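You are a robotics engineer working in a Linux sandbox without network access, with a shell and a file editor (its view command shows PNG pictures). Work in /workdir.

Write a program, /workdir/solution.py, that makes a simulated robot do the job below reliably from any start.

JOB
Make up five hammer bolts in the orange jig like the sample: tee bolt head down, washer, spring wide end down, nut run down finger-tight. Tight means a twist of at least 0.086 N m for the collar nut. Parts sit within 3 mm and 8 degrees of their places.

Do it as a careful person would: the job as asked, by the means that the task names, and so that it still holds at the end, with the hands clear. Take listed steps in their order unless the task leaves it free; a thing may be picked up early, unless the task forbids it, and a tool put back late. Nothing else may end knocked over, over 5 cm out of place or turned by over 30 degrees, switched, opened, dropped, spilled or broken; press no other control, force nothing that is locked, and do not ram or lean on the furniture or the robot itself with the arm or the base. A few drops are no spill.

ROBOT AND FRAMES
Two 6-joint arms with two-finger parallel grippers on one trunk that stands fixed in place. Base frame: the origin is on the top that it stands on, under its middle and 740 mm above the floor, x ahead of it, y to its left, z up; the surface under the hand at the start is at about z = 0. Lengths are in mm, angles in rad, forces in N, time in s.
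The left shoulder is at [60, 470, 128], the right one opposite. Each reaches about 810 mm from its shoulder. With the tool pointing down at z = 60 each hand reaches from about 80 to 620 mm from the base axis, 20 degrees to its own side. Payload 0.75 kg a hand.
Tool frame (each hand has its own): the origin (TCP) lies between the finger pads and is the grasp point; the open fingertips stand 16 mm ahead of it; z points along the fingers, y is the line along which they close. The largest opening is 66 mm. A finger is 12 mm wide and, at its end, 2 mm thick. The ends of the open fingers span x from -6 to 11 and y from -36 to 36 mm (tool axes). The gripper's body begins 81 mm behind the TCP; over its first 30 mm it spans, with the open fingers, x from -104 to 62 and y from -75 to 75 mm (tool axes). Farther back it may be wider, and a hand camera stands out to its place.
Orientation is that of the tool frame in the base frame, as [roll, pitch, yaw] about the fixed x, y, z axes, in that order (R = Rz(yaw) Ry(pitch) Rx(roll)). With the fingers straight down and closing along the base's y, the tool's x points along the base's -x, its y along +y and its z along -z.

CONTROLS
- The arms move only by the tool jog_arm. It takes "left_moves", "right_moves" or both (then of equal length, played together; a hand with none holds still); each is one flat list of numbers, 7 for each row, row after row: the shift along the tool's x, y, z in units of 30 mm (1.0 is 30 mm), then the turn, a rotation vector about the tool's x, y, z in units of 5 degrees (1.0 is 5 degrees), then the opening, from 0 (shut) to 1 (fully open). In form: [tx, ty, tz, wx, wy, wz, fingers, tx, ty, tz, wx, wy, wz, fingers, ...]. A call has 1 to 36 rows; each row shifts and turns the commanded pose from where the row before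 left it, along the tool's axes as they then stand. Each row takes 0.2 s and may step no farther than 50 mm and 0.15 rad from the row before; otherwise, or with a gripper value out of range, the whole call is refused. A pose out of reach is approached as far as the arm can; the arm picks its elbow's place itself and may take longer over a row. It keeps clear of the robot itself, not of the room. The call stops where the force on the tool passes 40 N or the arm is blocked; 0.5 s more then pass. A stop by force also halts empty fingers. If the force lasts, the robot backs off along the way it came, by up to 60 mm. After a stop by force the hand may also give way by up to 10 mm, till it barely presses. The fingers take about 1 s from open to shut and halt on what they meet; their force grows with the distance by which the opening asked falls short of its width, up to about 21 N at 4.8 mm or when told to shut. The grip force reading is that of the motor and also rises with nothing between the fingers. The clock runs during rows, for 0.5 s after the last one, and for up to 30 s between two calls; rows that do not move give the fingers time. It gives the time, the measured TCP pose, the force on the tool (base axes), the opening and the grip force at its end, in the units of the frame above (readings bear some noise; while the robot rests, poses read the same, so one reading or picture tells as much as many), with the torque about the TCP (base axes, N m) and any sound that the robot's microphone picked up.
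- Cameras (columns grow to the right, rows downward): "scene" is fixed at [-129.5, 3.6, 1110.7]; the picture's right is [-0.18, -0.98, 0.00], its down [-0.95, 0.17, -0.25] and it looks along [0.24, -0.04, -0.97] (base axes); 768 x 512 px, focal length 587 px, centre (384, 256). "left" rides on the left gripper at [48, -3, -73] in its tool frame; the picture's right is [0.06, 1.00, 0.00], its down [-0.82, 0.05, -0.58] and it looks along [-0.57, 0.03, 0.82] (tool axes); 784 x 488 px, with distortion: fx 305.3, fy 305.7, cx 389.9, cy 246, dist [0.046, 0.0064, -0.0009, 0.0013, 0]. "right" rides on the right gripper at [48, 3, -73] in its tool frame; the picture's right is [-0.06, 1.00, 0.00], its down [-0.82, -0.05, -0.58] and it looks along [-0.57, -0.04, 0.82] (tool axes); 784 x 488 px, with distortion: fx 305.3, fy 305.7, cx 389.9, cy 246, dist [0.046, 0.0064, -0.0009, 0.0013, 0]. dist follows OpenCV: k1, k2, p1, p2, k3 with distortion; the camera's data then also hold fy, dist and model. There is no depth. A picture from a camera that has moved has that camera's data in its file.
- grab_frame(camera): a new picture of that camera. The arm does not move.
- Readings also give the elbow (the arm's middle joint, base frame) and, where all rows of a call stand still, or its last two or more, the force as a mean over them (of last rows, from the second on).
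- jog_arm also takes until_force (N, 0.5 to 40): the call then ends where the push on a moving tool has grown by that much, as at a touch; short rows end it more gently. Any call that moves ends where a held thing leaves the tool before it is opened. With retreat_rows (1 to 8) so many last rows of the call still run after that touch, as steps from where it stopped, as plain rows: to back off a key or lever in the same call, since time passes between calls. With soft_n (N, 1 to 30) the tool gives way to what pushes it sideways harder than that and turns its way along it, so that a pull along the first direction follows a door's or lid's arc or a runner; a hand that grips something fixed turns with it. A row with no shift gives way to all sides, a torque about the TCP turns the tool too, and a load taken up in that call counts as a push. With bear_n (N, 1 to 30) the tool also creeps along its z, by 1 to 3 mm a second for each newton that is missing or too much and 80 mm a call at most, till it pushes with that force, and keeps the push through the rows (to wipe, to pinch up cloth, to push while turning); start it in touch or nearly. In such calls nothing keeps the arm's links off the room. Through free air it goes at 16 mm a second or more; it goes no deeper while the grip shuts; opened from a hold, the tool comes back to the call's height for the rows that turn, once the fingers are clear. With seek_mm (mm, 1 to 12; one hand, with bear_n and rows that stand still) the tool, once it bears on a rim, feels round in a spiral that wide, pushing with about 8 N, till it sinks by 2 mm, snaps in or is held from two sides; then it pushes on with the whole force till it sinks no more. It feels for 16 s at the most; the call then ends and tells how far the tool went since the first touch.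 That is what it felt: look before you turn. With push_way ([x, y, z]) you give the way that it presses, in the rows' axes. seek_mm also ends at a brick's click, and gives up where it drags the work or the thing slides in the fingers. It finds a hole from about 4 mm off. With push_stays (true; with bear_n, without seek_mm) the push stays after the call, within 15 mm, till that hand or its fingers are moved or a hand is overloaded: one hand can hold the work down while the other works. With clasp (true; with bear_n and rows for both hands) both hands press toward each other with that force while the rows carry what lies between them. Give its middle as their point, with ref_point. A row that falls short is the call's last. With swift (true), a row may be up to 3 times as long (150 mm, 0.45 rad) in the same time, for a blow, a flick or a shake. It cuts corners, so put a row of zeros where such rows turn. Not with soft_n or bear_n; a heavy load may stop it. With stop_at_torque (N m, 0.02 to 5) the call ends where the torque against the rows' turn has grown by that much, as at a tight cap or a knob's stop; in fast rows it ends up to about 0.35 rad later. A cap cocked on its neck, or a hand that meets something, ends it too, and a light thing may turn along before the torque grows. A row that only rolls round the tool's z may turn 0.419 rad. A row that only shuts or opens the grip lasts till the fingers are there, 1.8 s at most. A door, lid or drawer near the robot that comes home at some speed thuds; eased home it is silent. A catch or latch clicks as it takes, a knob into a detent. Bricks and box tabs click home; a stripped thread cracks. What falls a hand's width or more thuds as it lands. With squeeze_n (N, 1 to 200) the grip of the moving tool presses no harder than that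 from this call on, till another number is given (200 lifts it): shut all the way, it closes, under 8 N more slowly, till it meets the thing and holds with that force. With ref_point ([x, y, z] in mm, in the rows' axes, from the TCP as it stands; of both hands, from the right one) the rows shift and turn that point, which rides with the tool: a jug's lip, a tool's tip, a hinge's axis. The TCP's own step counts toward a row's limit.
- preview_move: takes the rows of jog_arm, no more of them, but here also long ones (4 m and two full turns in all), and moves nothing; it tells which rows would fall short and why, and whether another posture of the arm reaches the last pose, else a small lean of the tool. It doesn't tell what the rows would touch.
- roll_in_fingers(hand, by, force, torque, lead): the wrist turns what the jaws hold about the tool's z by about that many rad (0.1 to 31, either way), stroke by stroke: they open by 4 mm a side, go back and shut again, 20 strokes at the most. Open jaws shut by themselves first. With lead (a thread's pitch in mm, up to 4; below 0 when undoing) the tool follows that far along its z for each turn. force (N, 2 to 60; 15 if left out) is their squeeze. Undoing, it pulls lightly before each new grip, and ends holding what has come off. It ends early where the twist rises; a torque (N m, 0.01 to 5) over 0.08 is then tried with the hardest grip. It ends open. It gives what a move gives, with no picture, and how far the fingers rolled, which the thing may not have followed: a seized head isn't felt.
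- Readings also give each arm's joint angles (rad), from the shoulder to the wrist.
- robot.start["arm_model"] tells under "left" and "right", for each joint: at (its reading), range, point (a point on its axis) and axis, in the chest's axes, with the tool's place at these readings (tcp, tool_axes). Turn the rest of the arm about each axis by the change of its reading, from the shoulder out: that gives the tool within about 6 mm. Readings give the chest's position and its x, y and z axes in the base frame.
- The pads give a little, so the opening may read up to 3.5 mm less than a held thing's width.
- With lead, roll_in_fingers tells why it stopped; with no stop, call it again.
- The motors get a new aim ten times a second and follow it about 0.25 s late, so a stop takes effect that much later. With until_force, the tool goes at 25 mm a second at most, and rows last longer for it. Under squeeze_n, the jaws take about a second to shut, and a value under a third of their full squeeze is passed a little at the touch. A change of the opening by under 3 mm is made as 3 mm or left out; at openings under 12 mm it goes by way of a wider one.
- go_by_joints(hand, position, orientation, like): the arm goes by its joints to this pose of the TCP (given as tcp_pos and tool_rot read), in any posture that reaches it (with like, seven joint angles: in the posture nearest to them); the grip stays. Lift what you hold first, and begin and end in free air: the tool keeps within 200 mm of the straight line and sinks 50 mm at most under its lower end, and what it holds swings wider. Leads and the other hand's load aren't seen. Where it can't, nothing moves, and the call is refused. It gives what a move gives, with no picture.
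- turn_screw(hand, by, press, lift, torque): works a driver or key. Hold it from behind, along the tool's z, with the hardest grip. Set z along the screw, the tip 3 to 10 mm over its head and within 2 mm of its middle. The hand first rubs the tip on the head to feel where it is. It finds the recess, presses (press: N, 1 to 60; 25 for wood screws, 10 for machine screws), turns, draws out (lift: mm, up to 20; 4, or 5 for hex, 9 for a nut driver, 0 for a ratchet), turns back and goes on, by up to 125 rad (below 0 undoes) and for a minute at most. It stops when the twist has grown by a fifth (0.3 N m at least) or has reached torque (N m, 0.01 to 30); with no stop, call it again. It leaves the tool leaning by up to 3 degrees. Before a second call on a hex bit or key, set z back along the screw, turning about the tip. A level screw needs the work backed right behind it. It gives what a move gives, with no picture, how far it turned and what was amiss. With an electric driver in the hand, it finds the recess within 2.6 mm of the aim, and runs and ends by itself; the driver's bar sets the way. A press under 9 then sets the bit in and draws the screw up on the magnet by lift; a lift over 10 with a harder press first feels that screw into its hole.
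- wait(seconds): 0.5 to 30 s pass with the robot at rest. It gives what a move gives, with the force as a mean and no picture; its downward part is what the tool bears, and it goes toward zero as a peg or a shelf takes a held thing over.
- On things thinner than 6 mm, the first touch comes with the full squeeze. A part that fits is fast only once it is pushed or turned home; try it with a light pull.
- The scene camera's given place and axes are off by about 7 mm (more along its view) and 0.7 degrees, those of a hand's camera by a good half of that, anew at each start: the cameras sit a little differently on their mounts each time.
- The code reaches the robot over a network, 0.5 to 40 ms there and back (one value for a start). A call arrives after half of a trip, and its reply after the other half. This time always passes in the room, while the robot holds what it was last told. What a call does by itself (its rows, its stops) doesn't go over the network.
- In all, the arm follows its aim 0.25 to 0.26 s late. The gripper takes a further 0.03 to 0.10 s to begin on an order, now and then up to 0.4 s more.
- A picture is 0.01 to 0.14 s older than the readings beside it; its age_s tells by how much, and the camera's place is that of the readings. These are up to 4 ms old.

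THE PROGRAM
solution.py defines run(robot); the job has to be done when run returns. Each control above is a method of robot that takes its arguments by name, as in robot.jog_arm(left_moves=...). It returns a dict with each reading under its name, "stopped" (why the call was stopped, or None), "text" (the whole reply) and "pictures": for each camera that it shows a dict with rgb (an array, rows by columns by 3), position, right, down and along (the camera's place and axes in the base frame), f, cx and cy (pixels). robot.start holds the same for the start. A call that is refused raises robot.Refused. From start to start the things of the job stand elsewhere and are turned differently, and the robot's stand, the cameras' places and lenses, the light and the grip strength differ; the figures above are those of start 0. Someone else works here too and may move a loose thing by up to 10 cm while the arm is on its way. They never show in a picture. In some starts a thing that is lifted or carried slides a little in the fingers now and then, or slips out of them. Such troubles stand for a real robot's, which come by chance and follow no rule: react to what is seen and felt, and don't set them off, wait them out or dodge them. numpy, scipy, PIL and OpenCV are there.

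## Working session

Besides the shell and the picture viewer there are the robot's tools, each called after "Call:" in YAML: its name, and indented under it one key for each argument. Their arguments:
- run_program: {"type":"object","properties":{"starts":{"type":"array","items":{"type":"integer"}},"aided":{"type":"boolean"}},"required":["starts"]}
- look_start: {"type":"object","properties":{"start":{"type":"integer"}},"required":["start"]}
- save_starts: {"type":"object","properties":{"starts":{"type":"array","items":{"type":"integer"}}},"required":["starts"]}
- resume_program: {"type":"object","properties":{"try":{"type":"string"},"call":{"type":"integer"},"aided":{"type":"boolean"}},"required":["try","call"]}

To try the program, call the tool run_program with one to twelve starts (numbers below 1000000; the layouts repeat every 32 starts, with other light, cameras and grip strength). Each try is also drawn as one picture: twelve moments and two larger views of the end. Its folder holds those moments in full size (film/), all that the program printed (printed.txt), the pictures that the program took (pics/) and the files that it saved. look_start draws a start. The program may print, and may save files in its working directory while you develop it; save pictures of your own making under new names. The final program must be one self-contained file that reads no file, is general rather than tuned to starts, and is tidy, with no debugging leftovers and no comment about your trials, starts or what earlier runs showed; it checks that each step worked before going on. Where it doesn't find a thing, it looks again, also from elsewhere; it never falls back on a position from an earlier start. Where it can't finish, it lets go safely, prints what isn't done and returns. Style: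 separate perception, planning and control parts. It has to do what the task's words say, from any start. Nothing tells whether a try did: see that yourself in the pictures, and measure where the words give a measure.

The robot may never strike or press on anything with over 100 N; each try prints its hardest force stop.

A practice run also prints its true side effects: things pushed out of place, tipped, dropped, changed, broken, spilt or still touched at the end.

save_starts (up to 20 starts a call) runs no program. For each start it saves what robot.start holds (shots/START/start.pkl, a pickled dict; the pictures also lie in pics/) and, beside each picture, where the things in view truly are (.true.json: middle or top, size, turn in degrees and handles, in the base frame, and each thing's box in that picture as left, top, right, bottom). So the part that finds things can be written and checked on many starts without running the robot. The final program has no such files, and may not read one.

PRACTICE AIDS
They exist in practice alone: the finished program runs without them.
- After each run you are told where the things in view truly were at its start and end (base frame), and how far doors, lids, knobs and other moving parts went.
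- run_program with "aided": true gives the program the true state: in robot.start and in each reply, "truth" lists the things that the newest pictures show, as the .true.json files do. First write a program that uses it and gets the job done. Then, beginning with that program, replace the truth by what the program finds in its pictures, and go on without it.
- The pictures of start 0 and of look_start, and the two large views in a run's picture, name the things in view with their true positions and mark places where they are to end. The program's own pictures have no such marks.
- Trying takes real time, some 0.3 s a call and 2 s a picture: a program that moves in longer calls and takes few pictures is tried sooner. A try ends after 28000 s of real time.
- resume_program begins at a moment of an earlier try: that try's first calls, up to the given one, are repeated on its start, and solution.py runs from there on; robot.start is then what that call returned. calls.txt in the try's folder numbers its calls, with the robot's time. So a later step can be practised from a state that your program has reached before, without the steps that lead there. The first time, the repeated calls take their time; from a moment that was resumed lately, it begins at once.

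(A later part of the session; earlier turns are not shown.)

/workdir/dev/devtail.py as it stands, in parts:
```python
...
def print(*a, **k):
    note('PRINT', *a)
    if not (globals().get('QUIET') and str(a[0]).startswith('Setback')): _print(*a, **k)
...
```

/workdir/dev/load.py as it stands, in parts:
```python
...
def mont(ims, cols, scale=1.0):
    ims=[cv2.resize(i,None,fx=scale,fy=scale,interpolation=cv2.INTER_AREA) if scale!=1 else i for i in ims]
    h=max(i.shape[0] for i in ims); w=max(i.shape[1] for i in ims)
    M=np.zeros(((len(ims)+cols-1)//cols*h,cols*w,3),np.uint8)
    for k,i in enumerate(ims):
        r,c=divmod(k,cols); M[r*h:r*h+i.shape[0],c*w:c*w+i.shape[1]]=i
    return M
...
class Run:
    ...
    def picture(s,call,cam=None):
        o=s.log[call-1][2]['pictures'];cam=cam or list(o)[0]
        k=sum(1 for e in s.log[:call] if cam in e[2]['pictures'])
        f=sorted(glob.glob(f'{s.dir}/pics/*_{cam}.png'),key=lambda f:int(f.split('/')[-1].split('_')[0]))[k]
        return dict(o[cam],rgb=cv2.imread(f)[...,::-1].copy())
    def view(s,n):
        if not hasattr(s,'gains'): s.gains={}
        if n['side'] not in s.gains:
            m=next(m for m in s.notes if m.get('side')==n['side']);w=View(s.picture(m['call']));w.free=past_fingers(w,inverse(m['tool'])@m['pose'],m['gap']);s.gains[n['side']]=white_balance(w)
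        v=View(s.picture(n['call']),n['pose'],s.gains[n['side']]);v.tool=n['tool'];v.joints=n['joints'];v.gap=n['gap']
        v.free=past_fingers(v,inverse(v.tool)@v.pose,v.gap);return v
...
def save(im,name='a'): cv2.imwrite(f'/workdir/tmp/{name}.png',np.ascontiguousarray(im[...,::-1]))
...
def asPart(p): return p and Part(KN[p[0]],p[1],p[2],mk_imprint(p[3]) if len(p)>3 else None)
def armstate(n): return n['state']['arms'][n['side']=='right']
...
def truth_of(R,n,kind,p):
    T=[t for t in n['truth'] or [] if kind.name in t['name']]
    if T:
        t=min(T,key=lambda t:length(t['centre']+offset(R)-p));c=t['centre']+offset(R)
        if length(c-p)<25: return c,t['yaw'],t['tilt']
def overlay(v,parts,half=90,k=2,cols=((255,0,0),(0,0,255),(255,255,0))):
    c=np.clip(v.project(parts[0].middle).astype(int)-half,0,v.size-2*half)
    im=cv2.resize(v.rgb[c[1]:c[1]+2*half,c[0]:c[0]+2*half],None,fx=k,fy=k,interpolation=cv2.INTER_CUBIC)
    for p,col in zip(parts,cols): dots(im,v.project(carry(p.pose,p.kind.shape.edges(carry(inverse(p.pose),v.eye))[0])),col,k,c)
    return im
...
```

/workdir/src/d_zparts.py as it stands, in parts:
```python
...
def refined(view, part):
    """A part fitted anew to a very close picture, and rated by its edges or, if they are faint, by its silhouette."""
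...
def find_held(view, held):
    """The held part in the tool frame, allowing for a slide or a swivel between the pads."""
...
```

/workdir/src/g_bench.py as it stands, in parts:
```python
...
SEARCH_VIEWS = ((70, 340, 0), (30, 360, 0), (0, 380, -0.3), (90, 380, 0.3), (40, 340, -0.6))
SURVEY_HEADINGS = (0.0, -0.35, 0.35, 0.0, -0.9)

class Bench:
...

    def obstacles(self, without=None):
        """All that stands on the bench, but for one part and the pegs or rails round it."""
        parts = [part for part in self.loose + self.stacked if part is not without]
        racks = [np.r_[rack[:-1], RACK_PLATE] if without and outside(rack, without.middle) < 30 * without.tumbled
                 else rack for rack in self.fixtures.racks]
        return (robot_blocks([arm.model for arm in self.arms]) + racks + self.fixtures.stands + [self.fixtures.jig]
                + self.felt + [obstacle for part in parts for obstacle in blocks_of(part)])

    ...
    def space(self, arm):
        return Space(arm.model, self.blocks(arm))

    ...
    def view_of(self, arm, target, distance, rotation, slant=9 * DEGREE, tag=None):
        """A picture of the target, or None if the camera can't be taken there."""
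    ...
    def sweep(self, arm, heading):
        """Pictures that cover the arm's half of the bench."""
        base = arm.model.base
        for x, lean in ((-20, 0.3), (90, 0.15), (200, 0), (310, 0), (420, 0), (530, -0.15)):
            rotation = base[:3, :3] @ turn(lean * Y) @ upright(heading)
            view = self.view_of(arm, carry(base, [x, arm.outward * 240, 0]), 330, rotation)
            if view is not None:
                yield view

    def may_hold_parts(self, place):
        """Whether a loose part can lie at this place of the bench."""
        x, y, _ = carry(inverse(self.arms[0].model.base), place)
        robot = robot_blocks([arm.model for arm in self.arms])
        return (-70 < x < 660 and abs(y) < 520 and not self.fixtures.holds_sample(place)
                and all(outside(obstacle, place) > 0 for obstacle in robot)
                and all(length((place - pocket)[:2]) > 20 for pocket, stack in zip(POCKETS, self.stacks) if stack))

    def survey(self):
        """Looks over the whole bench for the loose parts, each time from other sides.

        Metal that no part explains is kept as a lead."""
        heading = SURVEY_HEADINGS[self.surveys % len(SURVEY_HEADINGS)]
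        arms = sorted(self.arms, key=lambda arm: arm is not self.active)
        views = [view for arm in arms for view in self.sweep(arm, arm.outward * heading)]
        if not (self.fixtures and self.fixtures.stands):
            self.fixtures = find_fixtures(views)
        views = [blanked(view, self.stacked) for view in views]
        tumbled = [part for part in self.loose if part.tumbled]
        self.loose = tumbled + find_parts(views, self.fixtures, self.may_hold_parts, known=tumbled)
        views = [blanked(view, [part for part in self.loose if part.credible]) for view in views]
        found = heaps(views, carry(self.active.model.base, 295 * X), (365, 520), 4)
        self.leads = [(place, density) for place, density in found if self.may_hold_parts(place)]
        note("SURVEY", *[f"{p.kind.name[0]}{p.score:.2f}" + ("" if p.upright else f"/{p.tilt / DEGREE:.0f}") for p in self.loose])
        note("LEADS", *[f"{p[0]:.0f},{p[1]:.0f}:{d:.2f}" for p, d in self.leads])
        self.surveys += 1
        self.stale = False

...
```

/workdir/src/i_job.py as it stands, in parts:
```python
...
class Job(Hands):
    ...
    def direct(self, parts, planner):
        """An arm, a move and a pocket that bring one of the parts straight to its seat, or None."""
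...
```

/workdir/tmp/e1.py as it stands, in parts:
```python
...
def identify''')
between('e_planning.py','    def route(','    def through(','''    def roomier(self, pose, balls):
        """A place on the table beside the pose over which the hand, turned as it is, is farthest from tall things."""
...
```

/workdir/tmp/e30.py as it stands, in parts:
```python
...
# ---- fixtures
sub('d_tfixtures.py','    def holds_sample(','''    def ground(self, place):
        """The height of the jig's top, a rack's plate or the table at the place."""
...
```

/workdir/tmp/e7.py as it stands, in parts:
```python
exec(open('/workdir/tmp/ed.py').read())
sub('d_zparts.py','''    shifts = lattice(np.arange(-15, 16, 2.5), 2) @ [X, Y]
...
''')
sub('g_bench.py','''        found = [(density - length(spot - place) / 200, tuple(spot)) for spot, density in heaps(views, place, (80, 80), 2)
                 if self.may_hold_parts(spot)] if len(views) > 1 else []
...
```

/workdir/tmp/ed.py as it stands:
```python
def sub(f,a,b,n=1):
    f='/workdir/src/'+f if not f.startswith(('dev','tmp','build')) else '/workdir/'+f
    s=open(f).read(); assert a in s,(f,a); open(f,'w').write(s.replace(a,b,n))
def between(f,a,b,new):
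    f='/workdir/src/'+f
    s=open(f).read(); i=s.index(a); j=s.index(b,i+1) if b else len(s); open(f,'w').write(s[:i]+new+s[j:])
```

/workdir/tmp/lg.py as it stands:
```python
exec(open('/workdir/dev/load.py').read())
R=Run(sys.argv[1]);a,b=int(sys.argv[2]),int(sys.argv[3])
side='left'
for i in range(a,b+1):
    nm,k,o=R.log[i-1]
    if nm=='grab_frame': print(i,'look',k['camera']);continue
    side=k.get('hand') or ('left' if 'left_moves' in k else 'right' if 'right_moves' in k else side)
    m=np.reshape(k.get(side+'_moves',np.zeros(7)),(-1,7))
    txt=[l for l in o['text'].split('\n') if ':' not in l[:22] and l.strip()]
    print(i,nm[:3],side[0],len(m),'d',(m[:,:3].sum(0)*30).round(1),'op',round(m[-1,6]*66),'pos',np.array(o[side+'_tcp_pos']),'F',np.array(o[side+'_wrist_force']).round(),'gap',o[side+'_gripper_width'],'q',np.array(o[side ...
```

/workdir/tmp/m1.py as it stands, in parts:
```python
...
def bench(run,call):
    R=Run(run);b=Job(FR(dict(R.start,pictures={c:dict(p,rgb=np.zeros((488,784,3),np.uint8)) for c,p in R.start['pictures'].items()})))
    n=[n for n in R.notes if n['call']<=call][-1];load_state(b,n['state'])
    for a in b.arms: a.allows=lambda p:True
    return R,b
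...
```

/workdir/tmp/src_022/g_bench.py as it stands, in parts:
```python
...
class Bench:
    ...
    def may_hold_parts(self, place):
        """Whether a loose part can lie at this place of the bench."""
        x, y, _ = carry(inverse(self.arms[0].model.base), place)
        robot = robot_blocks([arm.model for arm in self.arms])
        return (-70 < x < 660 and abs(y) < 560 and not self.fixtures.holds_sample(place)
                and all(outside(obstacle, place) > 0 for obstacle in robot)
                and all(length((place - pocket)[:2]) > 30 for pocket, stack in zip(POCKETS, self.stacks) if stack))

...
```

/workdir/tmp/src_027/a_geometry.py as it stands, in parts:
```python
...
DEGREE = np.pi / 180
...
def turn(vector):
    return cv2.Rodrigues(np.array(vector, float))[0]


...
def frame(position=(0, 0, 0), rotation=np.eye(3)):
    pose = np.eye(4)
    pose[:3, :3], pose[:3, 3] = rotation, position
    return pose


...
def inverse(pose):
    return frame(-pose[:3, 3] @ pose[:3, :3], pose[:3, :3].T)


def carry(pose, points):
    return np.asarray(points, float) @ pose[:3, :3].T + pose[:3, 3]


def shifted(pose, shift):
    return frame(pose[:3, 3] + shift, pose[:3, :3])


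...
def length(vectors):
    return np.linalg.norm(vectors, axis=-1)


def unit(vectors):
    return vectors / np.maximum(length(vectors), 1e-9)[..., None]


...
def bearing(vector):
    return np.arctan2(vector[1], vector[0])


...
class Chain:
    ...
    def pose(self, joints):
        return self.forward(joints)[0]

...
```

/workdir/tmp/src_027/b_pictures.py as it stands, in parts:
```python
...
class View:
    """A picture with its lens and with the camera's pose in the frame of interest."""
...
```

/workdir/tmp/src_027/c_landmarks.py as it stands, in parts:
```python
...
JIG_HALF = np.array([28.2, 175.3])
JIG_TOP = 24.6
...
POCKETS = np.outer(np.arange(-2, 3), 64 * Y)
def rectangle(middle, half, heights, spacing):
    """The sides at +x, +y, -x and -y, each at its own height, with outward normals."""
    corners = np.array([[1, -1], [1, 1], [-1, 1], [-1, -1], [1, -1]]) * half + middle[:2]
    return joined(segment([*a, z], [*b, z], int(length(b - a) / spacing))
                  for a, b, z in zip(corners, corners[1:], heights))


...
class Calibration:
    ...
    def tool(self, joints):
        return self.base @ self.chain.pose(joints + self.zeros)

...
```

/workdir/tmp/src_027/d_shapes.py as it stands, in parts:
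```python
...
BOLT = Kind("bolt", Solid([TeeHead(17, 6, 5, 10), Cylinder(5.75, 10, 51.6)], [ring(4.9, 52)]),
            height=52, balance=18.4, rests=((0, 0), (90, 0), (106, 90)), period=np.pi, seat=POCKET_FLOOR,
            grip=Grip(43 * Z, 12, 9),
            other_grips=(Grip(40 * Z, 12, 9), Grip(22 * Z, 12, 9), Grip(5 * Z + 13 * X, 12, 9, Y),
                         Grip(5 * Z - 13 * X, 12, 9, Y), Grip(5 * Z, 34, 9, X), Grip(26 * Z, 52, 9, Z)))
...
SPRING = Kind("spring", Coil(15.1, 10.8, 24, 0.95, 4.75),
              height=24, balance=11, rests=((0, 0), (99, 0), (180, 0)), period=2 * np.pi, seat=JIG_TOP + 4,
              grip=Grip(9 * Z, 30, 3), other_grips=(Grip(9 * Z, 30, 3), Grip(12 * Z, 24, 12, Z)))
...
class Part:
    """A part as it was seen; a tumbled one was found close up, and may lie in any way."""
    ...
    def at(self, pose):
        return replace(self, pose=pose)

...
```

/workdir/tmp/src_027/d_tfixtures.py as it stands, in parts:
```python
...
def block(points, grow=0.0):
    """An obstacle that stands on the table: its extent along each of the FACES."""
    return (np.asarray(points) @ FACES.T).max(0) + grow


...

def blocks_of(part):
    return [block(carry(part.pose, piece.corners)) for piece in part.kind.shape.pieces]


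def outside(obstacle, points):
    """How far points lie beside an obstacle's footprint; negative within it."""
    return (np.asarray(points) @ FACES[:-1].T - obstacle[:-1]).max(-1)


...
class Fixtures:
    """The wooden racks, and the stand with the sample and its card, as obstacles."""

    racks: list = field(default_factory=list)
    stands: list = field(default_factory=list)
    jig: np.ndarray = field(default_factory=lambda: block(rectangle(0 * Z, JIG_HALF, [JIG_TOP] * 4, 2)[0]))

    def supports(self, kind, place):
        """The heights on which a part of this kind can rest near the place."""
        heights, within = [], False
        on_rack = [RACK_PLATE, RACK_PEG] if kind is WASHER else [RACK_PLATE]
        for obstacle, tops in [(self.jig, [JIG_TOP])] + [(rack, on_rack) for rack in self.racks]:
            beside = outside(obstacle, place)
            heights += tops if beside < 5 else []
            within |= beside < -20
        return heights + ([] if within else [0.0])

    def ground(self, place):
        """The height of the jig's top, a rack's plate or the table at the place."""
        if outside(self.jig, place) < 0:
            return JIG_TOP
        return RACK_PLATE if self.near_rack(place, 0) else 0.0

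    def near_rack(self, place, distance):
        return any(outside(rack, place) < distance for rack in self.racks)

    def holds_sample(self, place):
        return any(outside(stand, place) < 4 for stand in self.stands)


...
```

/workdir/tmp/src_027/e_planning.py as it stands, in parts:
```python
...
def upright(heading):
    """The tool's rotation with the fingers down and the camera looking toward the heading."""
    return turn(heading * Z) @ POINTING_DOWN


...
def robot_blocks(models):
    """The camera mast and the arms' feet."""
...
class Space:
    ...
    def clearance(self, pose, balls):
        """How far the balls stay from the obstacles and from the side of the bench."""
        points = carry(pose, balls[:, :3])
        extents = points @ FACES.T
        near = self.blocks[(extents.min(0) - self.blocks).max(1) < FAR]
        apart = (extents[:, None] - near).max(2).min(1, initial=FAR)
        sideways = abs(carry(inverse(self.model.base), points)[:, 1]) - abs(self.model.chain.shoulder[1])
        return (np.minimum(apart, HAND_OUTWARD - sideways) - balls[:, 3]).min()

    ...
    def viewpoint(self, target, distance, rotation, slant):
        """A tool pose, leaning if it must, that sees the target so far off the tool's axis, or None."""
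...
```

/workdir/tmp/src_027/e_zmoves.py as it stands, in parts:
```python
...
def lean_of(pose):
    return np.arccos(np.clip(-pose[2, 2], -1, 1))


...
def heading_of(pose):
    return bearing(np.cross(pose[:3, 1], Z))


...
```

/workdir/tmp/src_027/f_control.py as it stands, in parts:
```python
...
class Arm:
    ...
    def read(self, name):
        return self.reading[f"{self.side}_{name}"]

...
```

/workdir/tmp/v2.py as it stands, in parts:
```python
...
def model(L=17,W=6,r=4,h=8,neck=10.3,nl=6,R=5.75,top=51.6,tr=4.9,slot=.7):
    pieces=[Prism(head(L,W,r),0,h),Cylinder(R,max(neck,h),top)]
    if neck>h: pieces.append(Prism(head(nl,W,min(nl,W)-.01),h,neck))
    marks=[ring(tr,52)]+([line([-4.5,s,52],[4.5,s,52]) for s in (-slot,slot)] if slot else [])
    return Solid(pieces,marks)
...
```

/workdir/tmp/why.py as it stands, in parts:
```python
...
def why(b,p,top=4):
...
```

View /workdir/tmp/a.png

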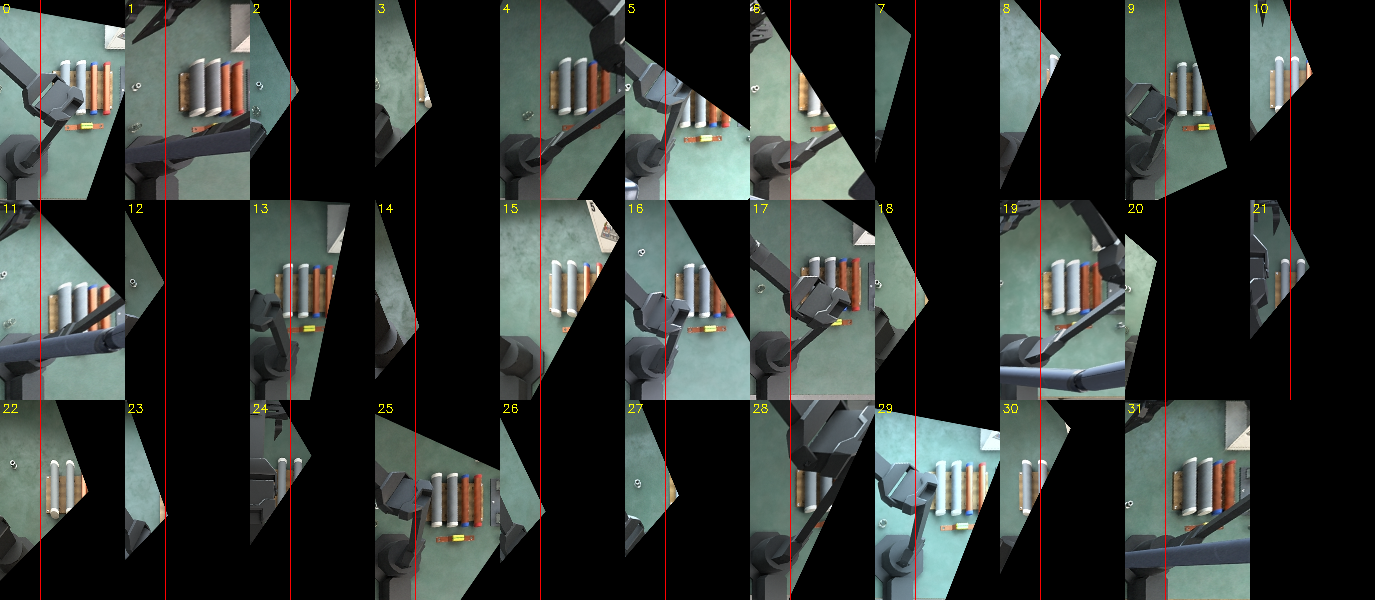

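```bash
cd /workdir; grep -n "def rectangle" -A8 src/*.py; cat > tmp/e8.py <<'E'
exec(open('/workdir/tmp/ed.py').read())
sub('e_planning.py','''        """How far the balls stay from the obstacles and from the side of the bench."""''','''        """How far the balls stay from the obstacles and from the wall."""''')
sub('e_planning.py','sideways = abs(carry(inverse(self.model.base), points)[:, 1]) - abs(','sideways = carry(inverse(self.model.base), points)[:, 1] - abs(')
sub('d_tfixtures.py','''def blocks_of(part):''','''JIG = block(rectangle(0 * Z, JIG_HALF, [JIG_TOP] * 4, 2)[0])
NEXT_WORKPLACE = block(list(itertools.product((-160, 500), (-560, -1200), [60])))


def blocks_of(part):''')
sub('d_tfixtures.py','''    jig: np.ndarray = field(default_factory=lambda: block(rectangle(0 * Z, JIG_HALF, [JIG_TOP] * 4, 2)[0]))
''','')
sub('d_tfixtures.py','self.jig','JIG',9)
sub('d_tfixtures.py','fixtures.jig','JIG',9)
sub('g_bench.py','''        return (robot_blocks([arm.model for arm in self.arms]) + racks + self.fixtures.stands + [self.fixtures.jig]
                + self.felt + [obstacle for part in parts for obstacle in blocks_of(part)])''','''        return (self.surroundings() + racks + self.fixtures.stands + [JIG] + self.felt
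                + [obstacle for part in parts for obstacle in blocks_of(part)])''')
sub('g_bench.py','''    def obstacles(self''','''    def surroundings(self):
        return robot_blocks([arm.model for arm in self.arms]) + [NEXT_WORKPLACE]

    def obstacles(self''')
sub('g_bench.py','''        robot = robot_blocks([arm.model for arm in self.arms])
        return (-70 < x < 660 and abs(y) < 520 and not self.fixtures.holds_sample(place)
                and all(outside(obstacle, place) > 0 for obstacle in robot)''','''        return (-70 < x < 660 and abs(y) < 560 and not self.fixtures.holds_sample(place)
                and all(outside(obstacle, place) > 0 for obstacle in self.surroundings())''')
between('g_bench.py','        for x, lean in ((-20','    def may_hold','''        for x, y, lean in SURVEY_VIEWS:
            rotation = base[:3, :3] @ turn(lean * Y) @ upright(heading)
            if view := self.view_of(arm, carry(base, [x, arm.outward * y, 0]), 330, rotation):
                yield view

''')
sub('g_bench.py','SURVEY_HEADINGS =','''# Views of one half of the bench: the place in the base frame, and the lean.
SURVEY_VIEWS = ((-20, 240, 0.3), (90, 240, 0.15), (200, 240, 0), (310, 240, 0), (420, 240, 0), (530, 240, -0.15),
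                (530, 440, -0.15), (420, 440, 0), (310, 440, 0), (230, 440, 0))
SURVEY_HEADINGS =''')
sub('g_bench.py','(365, 520), 4)','(365, 560), 4)')
E
python3 tmp/e8.py; grep -n "\.jig\b" src/*.py dev/*.py; cat > tmp/n10.py <<'E'
exec(open('/workdir/tmp/why.py').read().split("\nif __name__")[0])
R=Run('027_start100'); c=[n['call'] for n in R.notes if n['call']>500][0]
R,b=at('027_start100',c); P=np.array([235-310,-499+20,12.]); print(b.may_hold_parts(P))
for a in b.arms:
    for hd in SURVEY_HEADINGS[:3]+SURVEY_HEADINGS[4:]:
        out=[]
        for x,y,lean in SURVEY_VIEWS:
            base=a.model.base; p=b.space(a).viewpoint(carry(base,[x,a.outward*y,0]),330,base[:3,:3]@turn(lean*Y)@upright(a.outward*hd),9*DEGREE)
            out.append('-' if p is None else '%d,%d'%tuple(carry(inverse(base),p[:3,3])[:2]))
        print(a.side,hd,*out)
a=b.arms[1]
for P in (P,P+[-20,-40,0],P+[100,-40,0],P+[-60,80,0]):
    print([b.space(a).viewpoint(P,195,upright(h),24*DEGREE) is not None for h in bearing(P-a.model.shoulder)+np.array([1.5,0,-1.5,-2.7,2.7,-0.8,0.8])])
    p=Part(SPRING,frame(P*[1,1,0]),0.6); b.loose=[p]; r=b.direct([p],cache(b.planner)); print(r and (r[0].side,lean_of(r[1].grasp)/DEGREE,heading_of(r[1].grasp)/DEGREE))
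E
python3 tmp/n10.py
```

```text
src/c_landmarks.py:17:def rectangle(middle, half, heights, spacing):
src/c_landmarks.py-18-    """The sides at +x, +y, -x and -y, each at its own height, with outward normals."""
src/c_landmarks.py-19-    corners = np.array([[1, -1], [1, 1], [-1, 1], [-1, -1], [1, -1]]) * half + middle[:2]
src/c_landmarks.py-20-    return joined(segment([*a, z], [*b, z], int(length(b - a) / spacing))
src/c_landmarks.py-21-                  for a, b, z in zip(corners, corners[1:], heights))
src/c_landmarks.py-22-
src/c_landmarks.py-23-
src/c_landmarks.py-24-def jig_rim(profile, nearness):
src/c_landmarks.py-25-    strength = -rise(profile[..., 0] - profile[..., 1])
True
left 0.0 39,215 125,213 195,242 305,242 415,242 488,242 488,442 415,442 305,442 225,442
left -0.35 40,217 127,215 196,244 306,244 416,244 489,244 489,444 416,444 306,444 226,444
left 0.35 38,214 125,211 194,241 304,241 414,241 487,241 487,441 414,441 304,441 224,441
left -0.9 43,218 130,216 199,245 309,245 419,245 492,245 492,445 419,445 309,445 229,445
right 0.0 50,-245 123,-245 195,-245 305,-245 415,-245 488,-245 488,-445 415,-445 305,-445 225,-445
right -0.35 52,-246 125,-246 198,-246 308,-246 418,-246 490,-246 490,-446 418,-446 308,-446 228,-446
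right 0.35 48,-243 121,-243 194,-243 304,-243 414,-243 486,-243 486,-443 414,-443 304,-443 224,-443
right -0.9 56,-246 129,-246 201,-246 311,-246 421,-246 494,-246 494,-446 421,-446 311,-446 231,-446
[True, True, True, True, True, True, True]
None
[True, True, True, True, True, True, True]
None
[True, True, True, True, True, True, True]
None
[True, True, True, True, True, True, True]
None
```

```bash
cd /workdir; for s in 101 105 106 107 109; do echo == $s; grep -n -B3 -A4 "PRINT Setback" runs/027_start$s/notes.txt | grep -v "^--" | sed 's/^[0-9]*[-:]//' | grep -v "stroke\|SURVEY\|LEADS" | cut -c1-125; done
```

```text
== 101
337 DIRECT washer right [-120.2 25.2 2.0] 0 0.00
342 loose washer 0.81 [0.2 -0.9 -0.0] -0.13 0.38
348 low 0.00 [-0.9 -0.2 0.0] [-0.0 -0.6 -0.7]
348 PRINT Setback: the washer has gone from between the fingers.
363 STUDY [-120.0 24.3 12.0] 4 [-143.2 -48.0 14.2] w0.77/1
363 studied washer [-143.5 -58.8 2.1] -0.08
363 DIRECT washer right [-143.5 -58.8 2.1] 0 0.00
369 refined 0.87
504 loose nut 0.74 [0.7 0.7 -0.7] -0.36 0.48
508 low 0.76 [0.3 0.2 -0.1] [-0.1 -0.0 -0.1]
510 !! stopped in row 7 (right hand): the held thing left the tool; the commanded pose is now the measured one
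510 PRINT Setback: a nut slipped out of the fingers.
524 STUDY [89.9 -393.0 12.0] 4 [95.2 -404.7 9.9] n0.74/1
524 studied nut [96.0 -405.1 5.1] -1.54
524 DIRECT nut right [96.0 -405.1 5.1] 0 0.00
528 refined 0.77
== 105
147 entry [-0.4 -0.3 -0.1]
148 wiggle [0.7 -1.3 9.7]
149 down [1.2 -1.9 9.9]
150 PRINT Setback: the bolt does not go down.
155 held 0.30 [2.2 0.1 7.3 0.1 4.1 -0.3]
160 loose bolt 0.62 [-0.7 -2.4 -0.7] -0.45 0.67
163 stacked 0.10 0.04 0.04 0.05 5.80
163 STACK 3 0 0
304 entry [0.1 0.2 -0.4]
305 wiggle [1.2 2.2 11.6]
306 down [0.9 3.0 11.3]
307 PRINT Setback: the bolt does not go down.
312 held 0.45 [-0.8 0.2 0.1 -0.3 -0.7 3.4]
317 loose bolt 0.63 [0.3 2.5 0.7] -0.58 1.37
320 stacked 0.09 0.08 0.04 0.03 7.67
320 STACK 0 0 0
390 loose bolt 0.59 [0.3 0.0 -0.2] -0.51 0.38
397 low 0.62 [-0.9 -1.2 -1.7] [-0.2 0.1 -0.4]
401 !! stopped in row 6 (left hand): the held thing left the tool; the commanded pose is now the measured one
401 PRINT Setback: a bolt slipped out of the fingers.
416 STUDY [-125.7 20.3 12.0] 4 [-120.9 25.3 18.5] b0.64/1
416 studied bolt [-121.2 25.3 24.6] -1.50
416 DIRECT bolt left [-121.2 25.3 24.6] 4 8.00
419 refined 0.74
813 step 1.64 0.20 0.00
815 step 1.66 0.28 0.00
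818 nut 0.53 [0.1 -0.7 2.0] 0.72 1.83 0.85
818 PRINT Setback: the nut does not run down to the spring.
822 stacked 0.18 0.33 0.21 0.51 0.91
822 STACK 0 4 4
827 nut 0.53 [-0.4 -0.0 0.5] 0.91 1.12 -4.51
829 side washer -1.13
1126 DIRECT nut left [-180.1 24.3 6.1] 4 0.00
1131 loose nut 0.69 [-0.6 1.2 -0.0] -0.54 0.30
1139 low 0.00 [1.3 0.4 0.1] [0.4 -0.1 -0.2]
1139 PRINT Setback: the nut has gone from between the fingers.
1152 STUDY [-180.7 25.5 12.0] 4 [-163.7 -51.8 14.9] n0.60/0
1152 studied nut [-165.5 -60.9 5.3] -1.29
1152 DIRECT nut left [-165.5 -60.9 5.3] 4 0.00
1155 refined 0.70
== 106
198 seated 0.58 [0.4 0.1 14.0]
204 DIRECT bolt left [-95.6 365.6 31.9] 0 16.00
208 loose bolt 0.69 [1.1 -1.2 0.0] 5.80 0.27
209 PRINT Setback: the hand does not get down to a bolt.
223 STUDY [-94.6 364.3 12.0] 4 [-95.0 365.9 20.1] b0.70/1 w0.22/84 s0.17/88 n0.32/83
223 studied bolt [-94.9 365.2 32.8] 6.63
229 DIRECT bolt left [-94.9 365.2 32.8] 0 16.00
233 refined 0.81
778 RELAY nut right [43.2 -222.7 7.1] [-180.0 -74.9 21.0] 0.00 0.44 18 to 0.05
781 loose nut 0.77 [-0.3 1.1 -0.7] -0.19 0.26
788 low 0.00 [0.0 -0.4 0.0] [-0.3 -0.5 0.4]
788 PRINT Setback: the nut has gone from between the fingers.
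801 STUDY [42.9 -221.6 12.0] 4 [-21.6 -237.9 10.8] n0.76/1
801 studied nut [-23.1 -238.7 6.3] -0.34
801 RELAY nut right [-23.1 -238.7 6.3] [-180.0 -75.1 21.1] 0.00 0.55 18 to 0.33
804 refined 0.77
== 107
517 loose spring 0.54 [-0.6 1.7 -0.0] -0.47 1.76
523 low 0.57 [0.2 -0.3 -0.1] [0.5 0.4 0.0]
529 held 0.57 [-5.2 -0.0 -0.9 0.2 -20.0 0.6]
529 PRINT Setback: the spring has slid in the fingers.
535 held 0.61 [-0.4 -0.1 1.1 0.0 0.7 1.3]
540 loose spring 0.67 [6.4 3.6 -4.6] -0.19 0.96
545 stacked 0.39 0.65 0.00 0.02 8.08
545 STACK 4 2 2
== 109
192 loose bolt 0.70 [0.2 0.1 0.2] -0.04 0.84
196 low 0.58 [-0.1 0.2 0.7] [-0.0 -0.2 -0.3]
198 !! stopped in row 8 (left hand): the held thing left the tool; the commanded pose is now the measured one
198 PRINT Setback: a bolt slipped out of the fingers.
212 STUDY [-282.0 140.4 12.0] 4 [-305.4 171.3 14.8] b0.50/92
212 studied bolt [-316.5 178.4 6.2] -0.51
214 DIRECT bolt left [-95.0 365.9 31.8] 1 0.00
218 loose bolt 0.72 [0.1 -0.7 0.2] 5.88 0.34
246 loose bolt 0.47 [0.7 0.1 -0.4] -0.61 91.53
254 low 0.46 [-2.3 1.9 1.3] [0.9 0.3 -0.7]
257 !! stopped in row 1 (left hand): the force on the tool passed its limit at 40 N (the readings are from after the stop); t
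257 PRINT Setback: the fingers did not close on the bolt.
271 STUDY [-318.1 180.4 12.0] 4 [-306.9 169.5 15.5] b0.51/91
271 studied bolt [-316.9 176.2 6.6] 0.41
273 RELAY bolt left [-316.9 176.2 6.6] [-135.1 -66.6 46.7] 45.00 46.09 12 to 0.00
277 refined 0.65
527 DIRECT spring left [-179.9 -75.7 11.9] 3 0.00
532 loose spring 0.69 [-0.4 0.3 0.1] -0.08 0.51
538 low 0.00 [-1.4 0.8 -0.0] [0.3 -0.2 -0.1]
538 PRINT Setback: the spring has gone from between the fingers.
551 STUDY [-180.2 -75.4 12.0] 4 [-257.9 -69.6 26.3] s0.19/173
551 STUDY [-180.2 -75.4 12.0] 4 [-171.1 -136.2 14.3] s0.49/2
551 studied spring [-173.3 -135.6 11.7] -0.75
551 DIRECT spring left [-173.3 -135.6 11.7] 3 0.00
```

```bash
cd /workdir; sed -n '/^11[5-9] /,/^19[0-9] /p' runs/027_start105/notes.txt | cut -c1-110 | head -34;  python3 tmp/lg.py 027_start106 209 209 q t | cut -c1-500; cat > tmp/n11.py <<'E'
exec(open('/workdir/dev/load.py').read())
R=Run('027_start105'); ims=[]
for n in [n for n in R.notes if n['tag']=='over' and (n['call']<150 or 280<n['call']<306)][:6]:
    v=R.view(n); h=asPart(armstate(n)['held'][:4]); f=find_held(v,h); k=np.argmin(length(POCKETS[:,:2]-v.tool[:2,3]))
    p=f.at(v.tool@f.pose); q=Part(BOLT,frame(POCKETS[k]+14*Z,turn(np.pi/2*Z)))
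    print(n['call'],n['side'],p.pose[:3,3]-POCKETS[k],bearing(p.pose[:3,0])/DEGREE,p.tilt/DEGREE,round(f.score,2),f.pose[:3,3])
    ims.append(overlay(v,[p,q],half=80,k=2))
save(mont(ims,3))
E
python3 tmp/n11.py
```

```text
117 loose bolt 0.63 [-1.2 -0.3 0.0] 5.93 1.62
121 low 0.55 [-0.2 1.0 0.4] [0.1 0.2 -0.1]
128 held 0.40 [-0.3 0.0 1.2 -0.1 -0.2 -1.9]
131 entry [-0.4 0.4 -0.9]
132 wiggle [0.9 -1.5 10.5]
133 down [1.0 -2.4 10.6]
138 held 0.39 [0.9 -0.0 0.1 0.1 1.4 -1.0]
139 entry [0.3 0.3 -1.2]
140 wiggle [0.7 -1.0 10.0]
141 down [0.8 -1.3 10.0]
146 held 0.37 [0.8 -0.3 0.1 0.2 1.1 -1.3]
147 entry [-0.4 -0.3 -0.1]
148 wiggle [0.7 -1.3 9.7]
149 down [1.2 -1.9 9.9]
150 PRINT Setback: the bolt does not go down.
155 held 0.30 [2.2 0.1 7.3 0.1 4.1 -0.3]
160 loose bolt 0.62 [-0.7 -2.4 -0.7] -0.45 0.67
163 stacked 0.10 0.04 0.04 0.05 5.80
163 STACK 3 0 0
163 DIRECT bolt left [-219.9 97.4 25.7] 3 0.00
166 loose bolt 0.63 [0.2 -0.1 0.2] -0.23 0.60
171 low 0.63 [0.0 -0.0 -0.0] [0.0 -0.3 0.0]
178 held 0.45 [-0.2 0.2 1.3 0.1 0.5 3.2]
181 entry [-0.1 -0.3 -1.0]
183 down [0.5 -0.2 0.3]
185 seated 0.52 [0.2 -0.4 14.0]
188 DIRECT bolt left [-90.4 307.6 26.7] 2 0.00
191 loose bolt 0.68 [-3.3 -1.9 4.9] 5.47 0.75
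209 jog l 8 d [ 6.9  1.4 36.3] op 28 pos [212.3 447.9  80.9] F [0. 0. 6.] gap 28.0 q [-0.17 -0.54  2.6   0.26  1.17 -1.96]  left hand out of reach, approached as far as the arm can: row 4 (row 4: the arm would meet the robot's body; short by 10.0 mm and 0.0 rad) left joints allow a turn about the tool's z of: [1.047, -4.887]
128 left [-1.05  0.69 37.31] 91.83129202237083 1.8056682527701047 0.39 [ 3.28 -0.37 50.82]
138 left [-0.47  0.42 38.67] 91.02031604688764 1.3836738416781575 0.39 [ 4.16 -0.42 50.99]
146 left [-1.1   1.09 39.12] 91.1249045042028 1.1758084399273443 0.36 [ 4.9  -0.64 51.11]
281 right [-0.06  0.86 39.46] 94.17623009642634 1.1377873163771286 0.42 [ 1.64 -0.16 50.3 ]
290 right [-0.26  1.29 37.16] 89.23311571982795 0.20489028207444818 0.48 [ 1.54  0.02 50.13]
300 right [ 1.12 -0.03 40.69] 88.18250946132217 0.9250517174731556 0.44 [ 1.89  0.   48.28]
```

View /workdir/tmp/a.png

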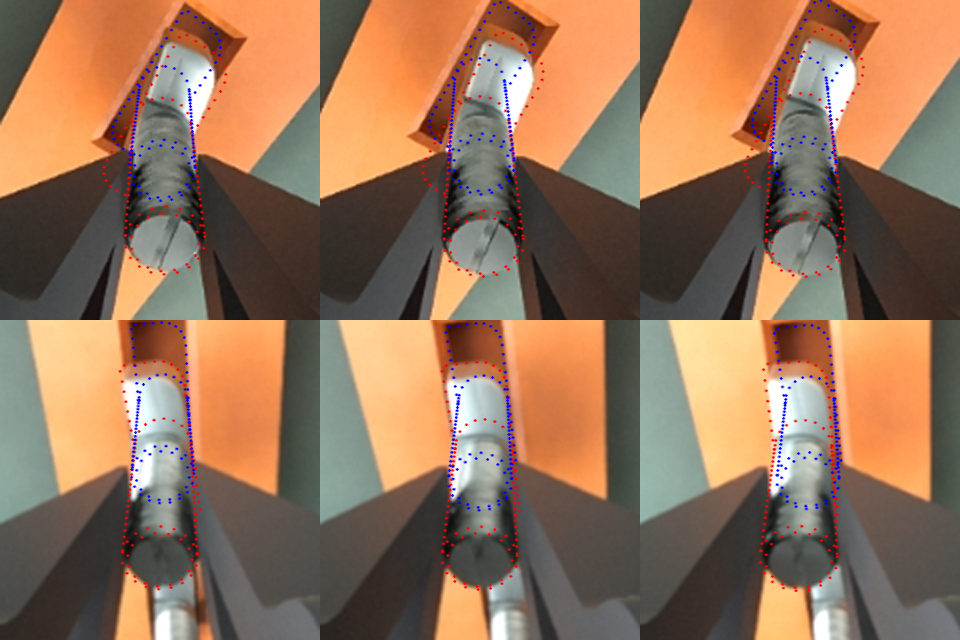

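```bash
cd /workdir; cat > tmp/n12.py <<'E'
exec(open('/workdir/dev/load.py').read())
R=Run('027_start105'); ims=[]
lows=[n for n in R.notes if n['tag']=='low']
for c in (128,281,178):
    n=[n for n in R.notes if n['call']==c][0]; m=[m for m in lows if m['call']<c][-1]
    v=R.view(m); p=min((asPart(p[:3]) for p in m['state']['loose']),key=lambda p:length(p.middle-v.tool[:3,3])); f=refined(v,p)
    ims.append(overlay(v,[f],half=70,k=3)); print(m['call'],f.score,(inverse(v.tool)@f.pose)[:3,3],f.floor)
    v=R.view(n); h=asPart(armstate(n)['held'][:4]); f=find_held(v,h); p=f.at(v.tool@f.pose)
    ims.append(overlay(v,[p],half=70,k=3,cols=())); ims.append(overlay(v,[p],half=70,k=3))
save(mont(ims,3,0.8))
E
python3 tmp/n12.py
```

```text
121 0.5468627336246291 [ 4.1   0.39 49.71] 6.134671007064945
274 0.5434325258259903 [ 3.15 -0.33 49.17] -0.32949715418746467
171 0.6301554697741143 [ 0.83  0.34 49.97] -0.5211246219173253
```

View /workdir/tmp/a.png

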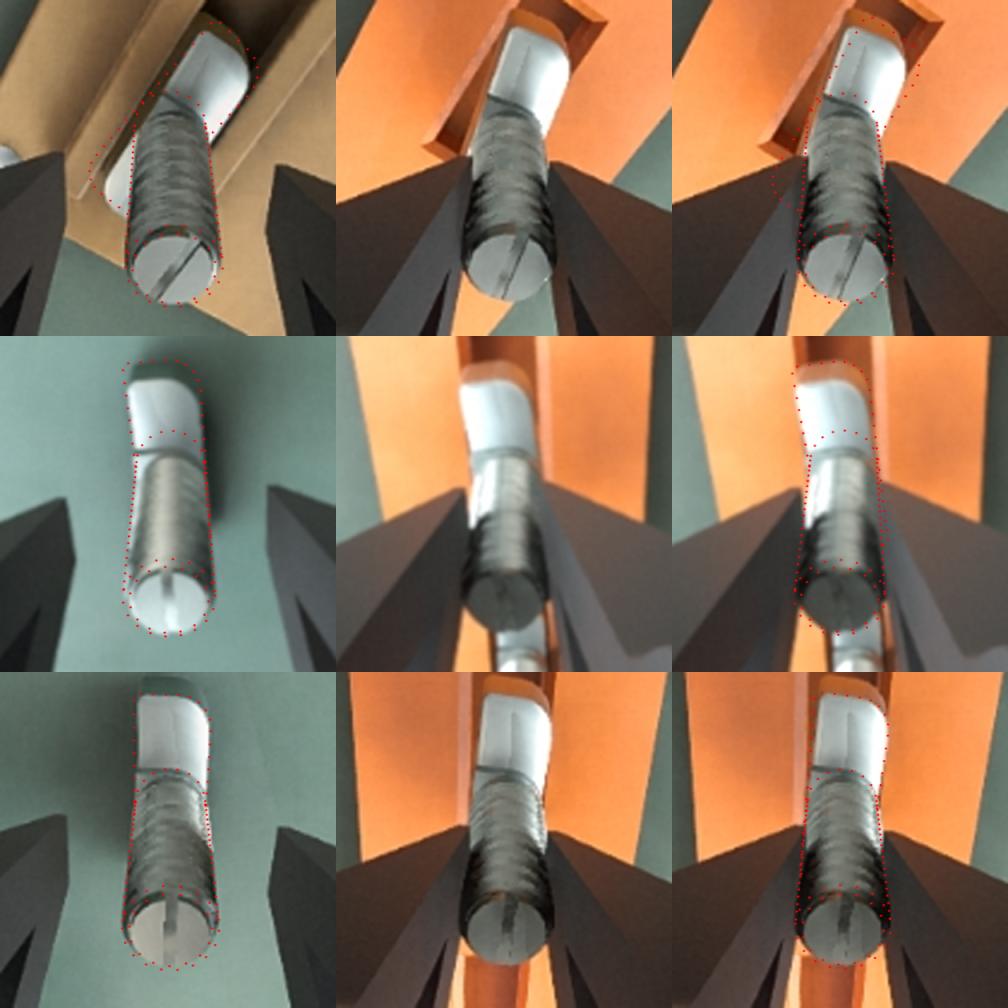

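```bash
cd /workdir; cat > tmp/n13.py <<'E'
exec(open('/workdir/dev/load.py').read())
import re
D=[]
for d in sorted(glob.glob('runs/027_*'))+sorted(glob.glob('runs/022_*')):
    R=Run(d[5:]); L=open(d+'/notes.txt').read().split('\n')
    for m in [n for n in R.notes if n['tag']=='low']:
        p=min((asPart(p[:3]) for p in m['state']['loose']),key=lambda p:length(p.middle-m['tool'][:3,3]))
        if p.kind is BOLT and p.upright:
            after=[l for l in L if l and l.split()[0].isdigit() and m['call']<int(l.split()[0])<m['call']+22]
            v=R.view(m); v.picture=dict(v.picture)
            D.append((d[5:],m['call'],v.rgb,{k:x for k,x in v.picture.items() if k!='rgb'},v.pose,v.tool,v.gains,np.packbits(v.free),p.pose,any('wiggle' in l for l in after),truth_of(R,m,BOLT,p.middle) if m['truth'] else None))
pickle.dump(D,open('tmp/lowbolts.pkl','wb')); print(len(D))
E
python3 tmp/n13.py; cat > tmp/n14.py <<'E'
exec(open('/workdir/dev/load.py').read())
D=pickle.load(open('tmp/lowbolts.pkl','rb'))
def views():
    for name,call,rgb,pic,pose,tool,gains,free,pp,wig,tr in D:
        v=View(dict(pic,rgb=rgb),pose,gains); v.tool=tool; v.free=np.unpackbits(free)[:488*784].reshape(488,784)>0
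        yield name,call,v,Part(BOLT,pp),wig,tr
if __name__=='__main__':
    rows=[]
    for name,call,v,p,wig,tr in views():
        f=refined(v,p); t=v.tool[:3,:3].T@(f.pose[:3,2]-Z)
        rows.append((f.tilt/DEGREE,p.tilt/DEGREE,f.score,t[0]/DEGREE,name,call,wig))
    rows.sort(reverse=True)
    for r in rows[:14]: print('%.1f %.1f %.2f %.1f'%r[:4],*r[4:])
    print(np.percentile([r[0] for r in rows],[10,50,90]),[(round(r[0],1),r[4],r[5]) for r in rows if r[6]])
E
python3 tmp/n14.py; grep -n "def fit_edges" -A22 src/b_pictures.py
```

```text
151
2.2 1.4 0.53 1.8 027_start105 330 False
2.1 1.6 0.58 -1.5 022_start20 146 False
2.0 0.8 0.60 1.9 022_start16 216 False
2.0 1.6 0.55 -1.9 027_start105 121 True
2.0 1.1 0.57 2.0 022_start26 269 False
1.8 0.4 0.63 1.7 027_start109 303 False
1.7 1.2 0.66 1.7 027_start108 145 False
1.7 1.3 0.67 1.7 022_start15 168 False
1.6 0.8 0.73 1.6 027_start100 167 False
1.6 0.3 0.64 1.6 027_start110 170 False
1.6 1.4 0.70 1.6 027_start111 193 False
1.5 0.5 0.69 1.5 027_start101 166 False
1.5 0.7 0.68 1.5 027_start102 169 False
1.5 1.0 0.57 1.5 027_start104 259 False
[0.21 0.66 1.48] [(np.float64(2.0), '027_start105', 121), (np.float64(1.3), '027_start105', 274), (np.float64(0.9), '027_start107', 200)]
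195:def fit_edges(misses, x, steps, spread, scale, rounds=4):
196-    """Robust Gauss-Newton on the misses (pixels), with a prior that holds x near zero.
197-
198-    Returns x, the misses, and the information that they give on x."""
199-    prior = np.diag(1 / np.square(spread))
200-    for _ in range(rounds):
201-        miss, jacobian = slopes(misses, x, steps)
202-        weighted = jacobian.T / (1 + (miss / scale) ** 2) / (0.7 * scale) ** 2
203-        information = weighted @ jacobian
204-        x = x - np.linalg.solve(information + prior, weighted @ miss + prior @ x)
205-    return x, misses(x), information
```

```bash
cd /workdir; cat > tmp/n15.py <<'E'
exec(open('/workdir/tmp/n14.py').read().split("\nif __name__")[0])
def level(pose): return frame(pose[:3,3],turn(np.cross(pose[:3,2],Z))@pose[:3,:3])
def head(v,p): return carry(inverse(v.tool)@p.pose,10*Z)
ims=[];n=0
for name,call,v,p,wig,tr in views():
    f=refined(v,p); way=unit((p.middle-v.eye)*[1,1,0])
    alts=[refined(v,p.at(shifted(level(p.pose),d*way))) for d in (-3,0,3)]
    b=max(alts,key=lambda a:a.score); d=(head(v,b)-head(v,f))
    if wig or length(d[:2])>0.9:
        print(name,call,wig,'%.2f'%f.score,' | '.join('%.2f dx%.1f t%.1f z%.1f'%(a.score,(head(v,a)-head(v,f))[0],a.tilt/DEGREE,a.pose[2,3]-p.pose[2,3]) for a in alts))
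        ims.append(overlay(v,[f,b],half=70,k=3))
save(mont(ims[:8],4,0.8))
E
python3 tmp/n15.py
```

```text
027_start105 121 True 0.55 0.36 dx1.1 t0.9 z-0.3 | 0.55 dx-0.3 t0.4 z0.5 | 0.59 dx-2.7 t0.5 z0.4
027_start105 274 True 0.54 0.37 dx1.1 t1.0 z-0.9 | 0.54 dx-0.0 t1.2 z0.0 | 0.51 dx-2.8 t0.9 z0.2
027_start107 172 False 0.66 0.43 dx1.4 t0.8 z-0.2 | 0.61 dx-0.8 t0.6 z-1.3 | 0.46 dx-1.3 t0.6 z0.3
027_start107 200 True 0.69 0.51 dx1.3 t0.6 z-0.0 | 0.69 dx0.0 t0.9 z1.0 | 0.50 dx-2.1 t0.7 z0.2
022_start12 216 False 0.55 0.15 dx2.4 t0.5 z-0.0 | 0.47 dx0.2 t1.1 z0.1 | 0.53 dx-1.9 t1.2 z-0.1
022_start17 277 False 0.46 0.54 dx1.2 t0.9 z0.1 | 0.48 dx-0.0 t0.9 z-0.1 | 0.19 dx-1.3 t1.5 z-0.0
```

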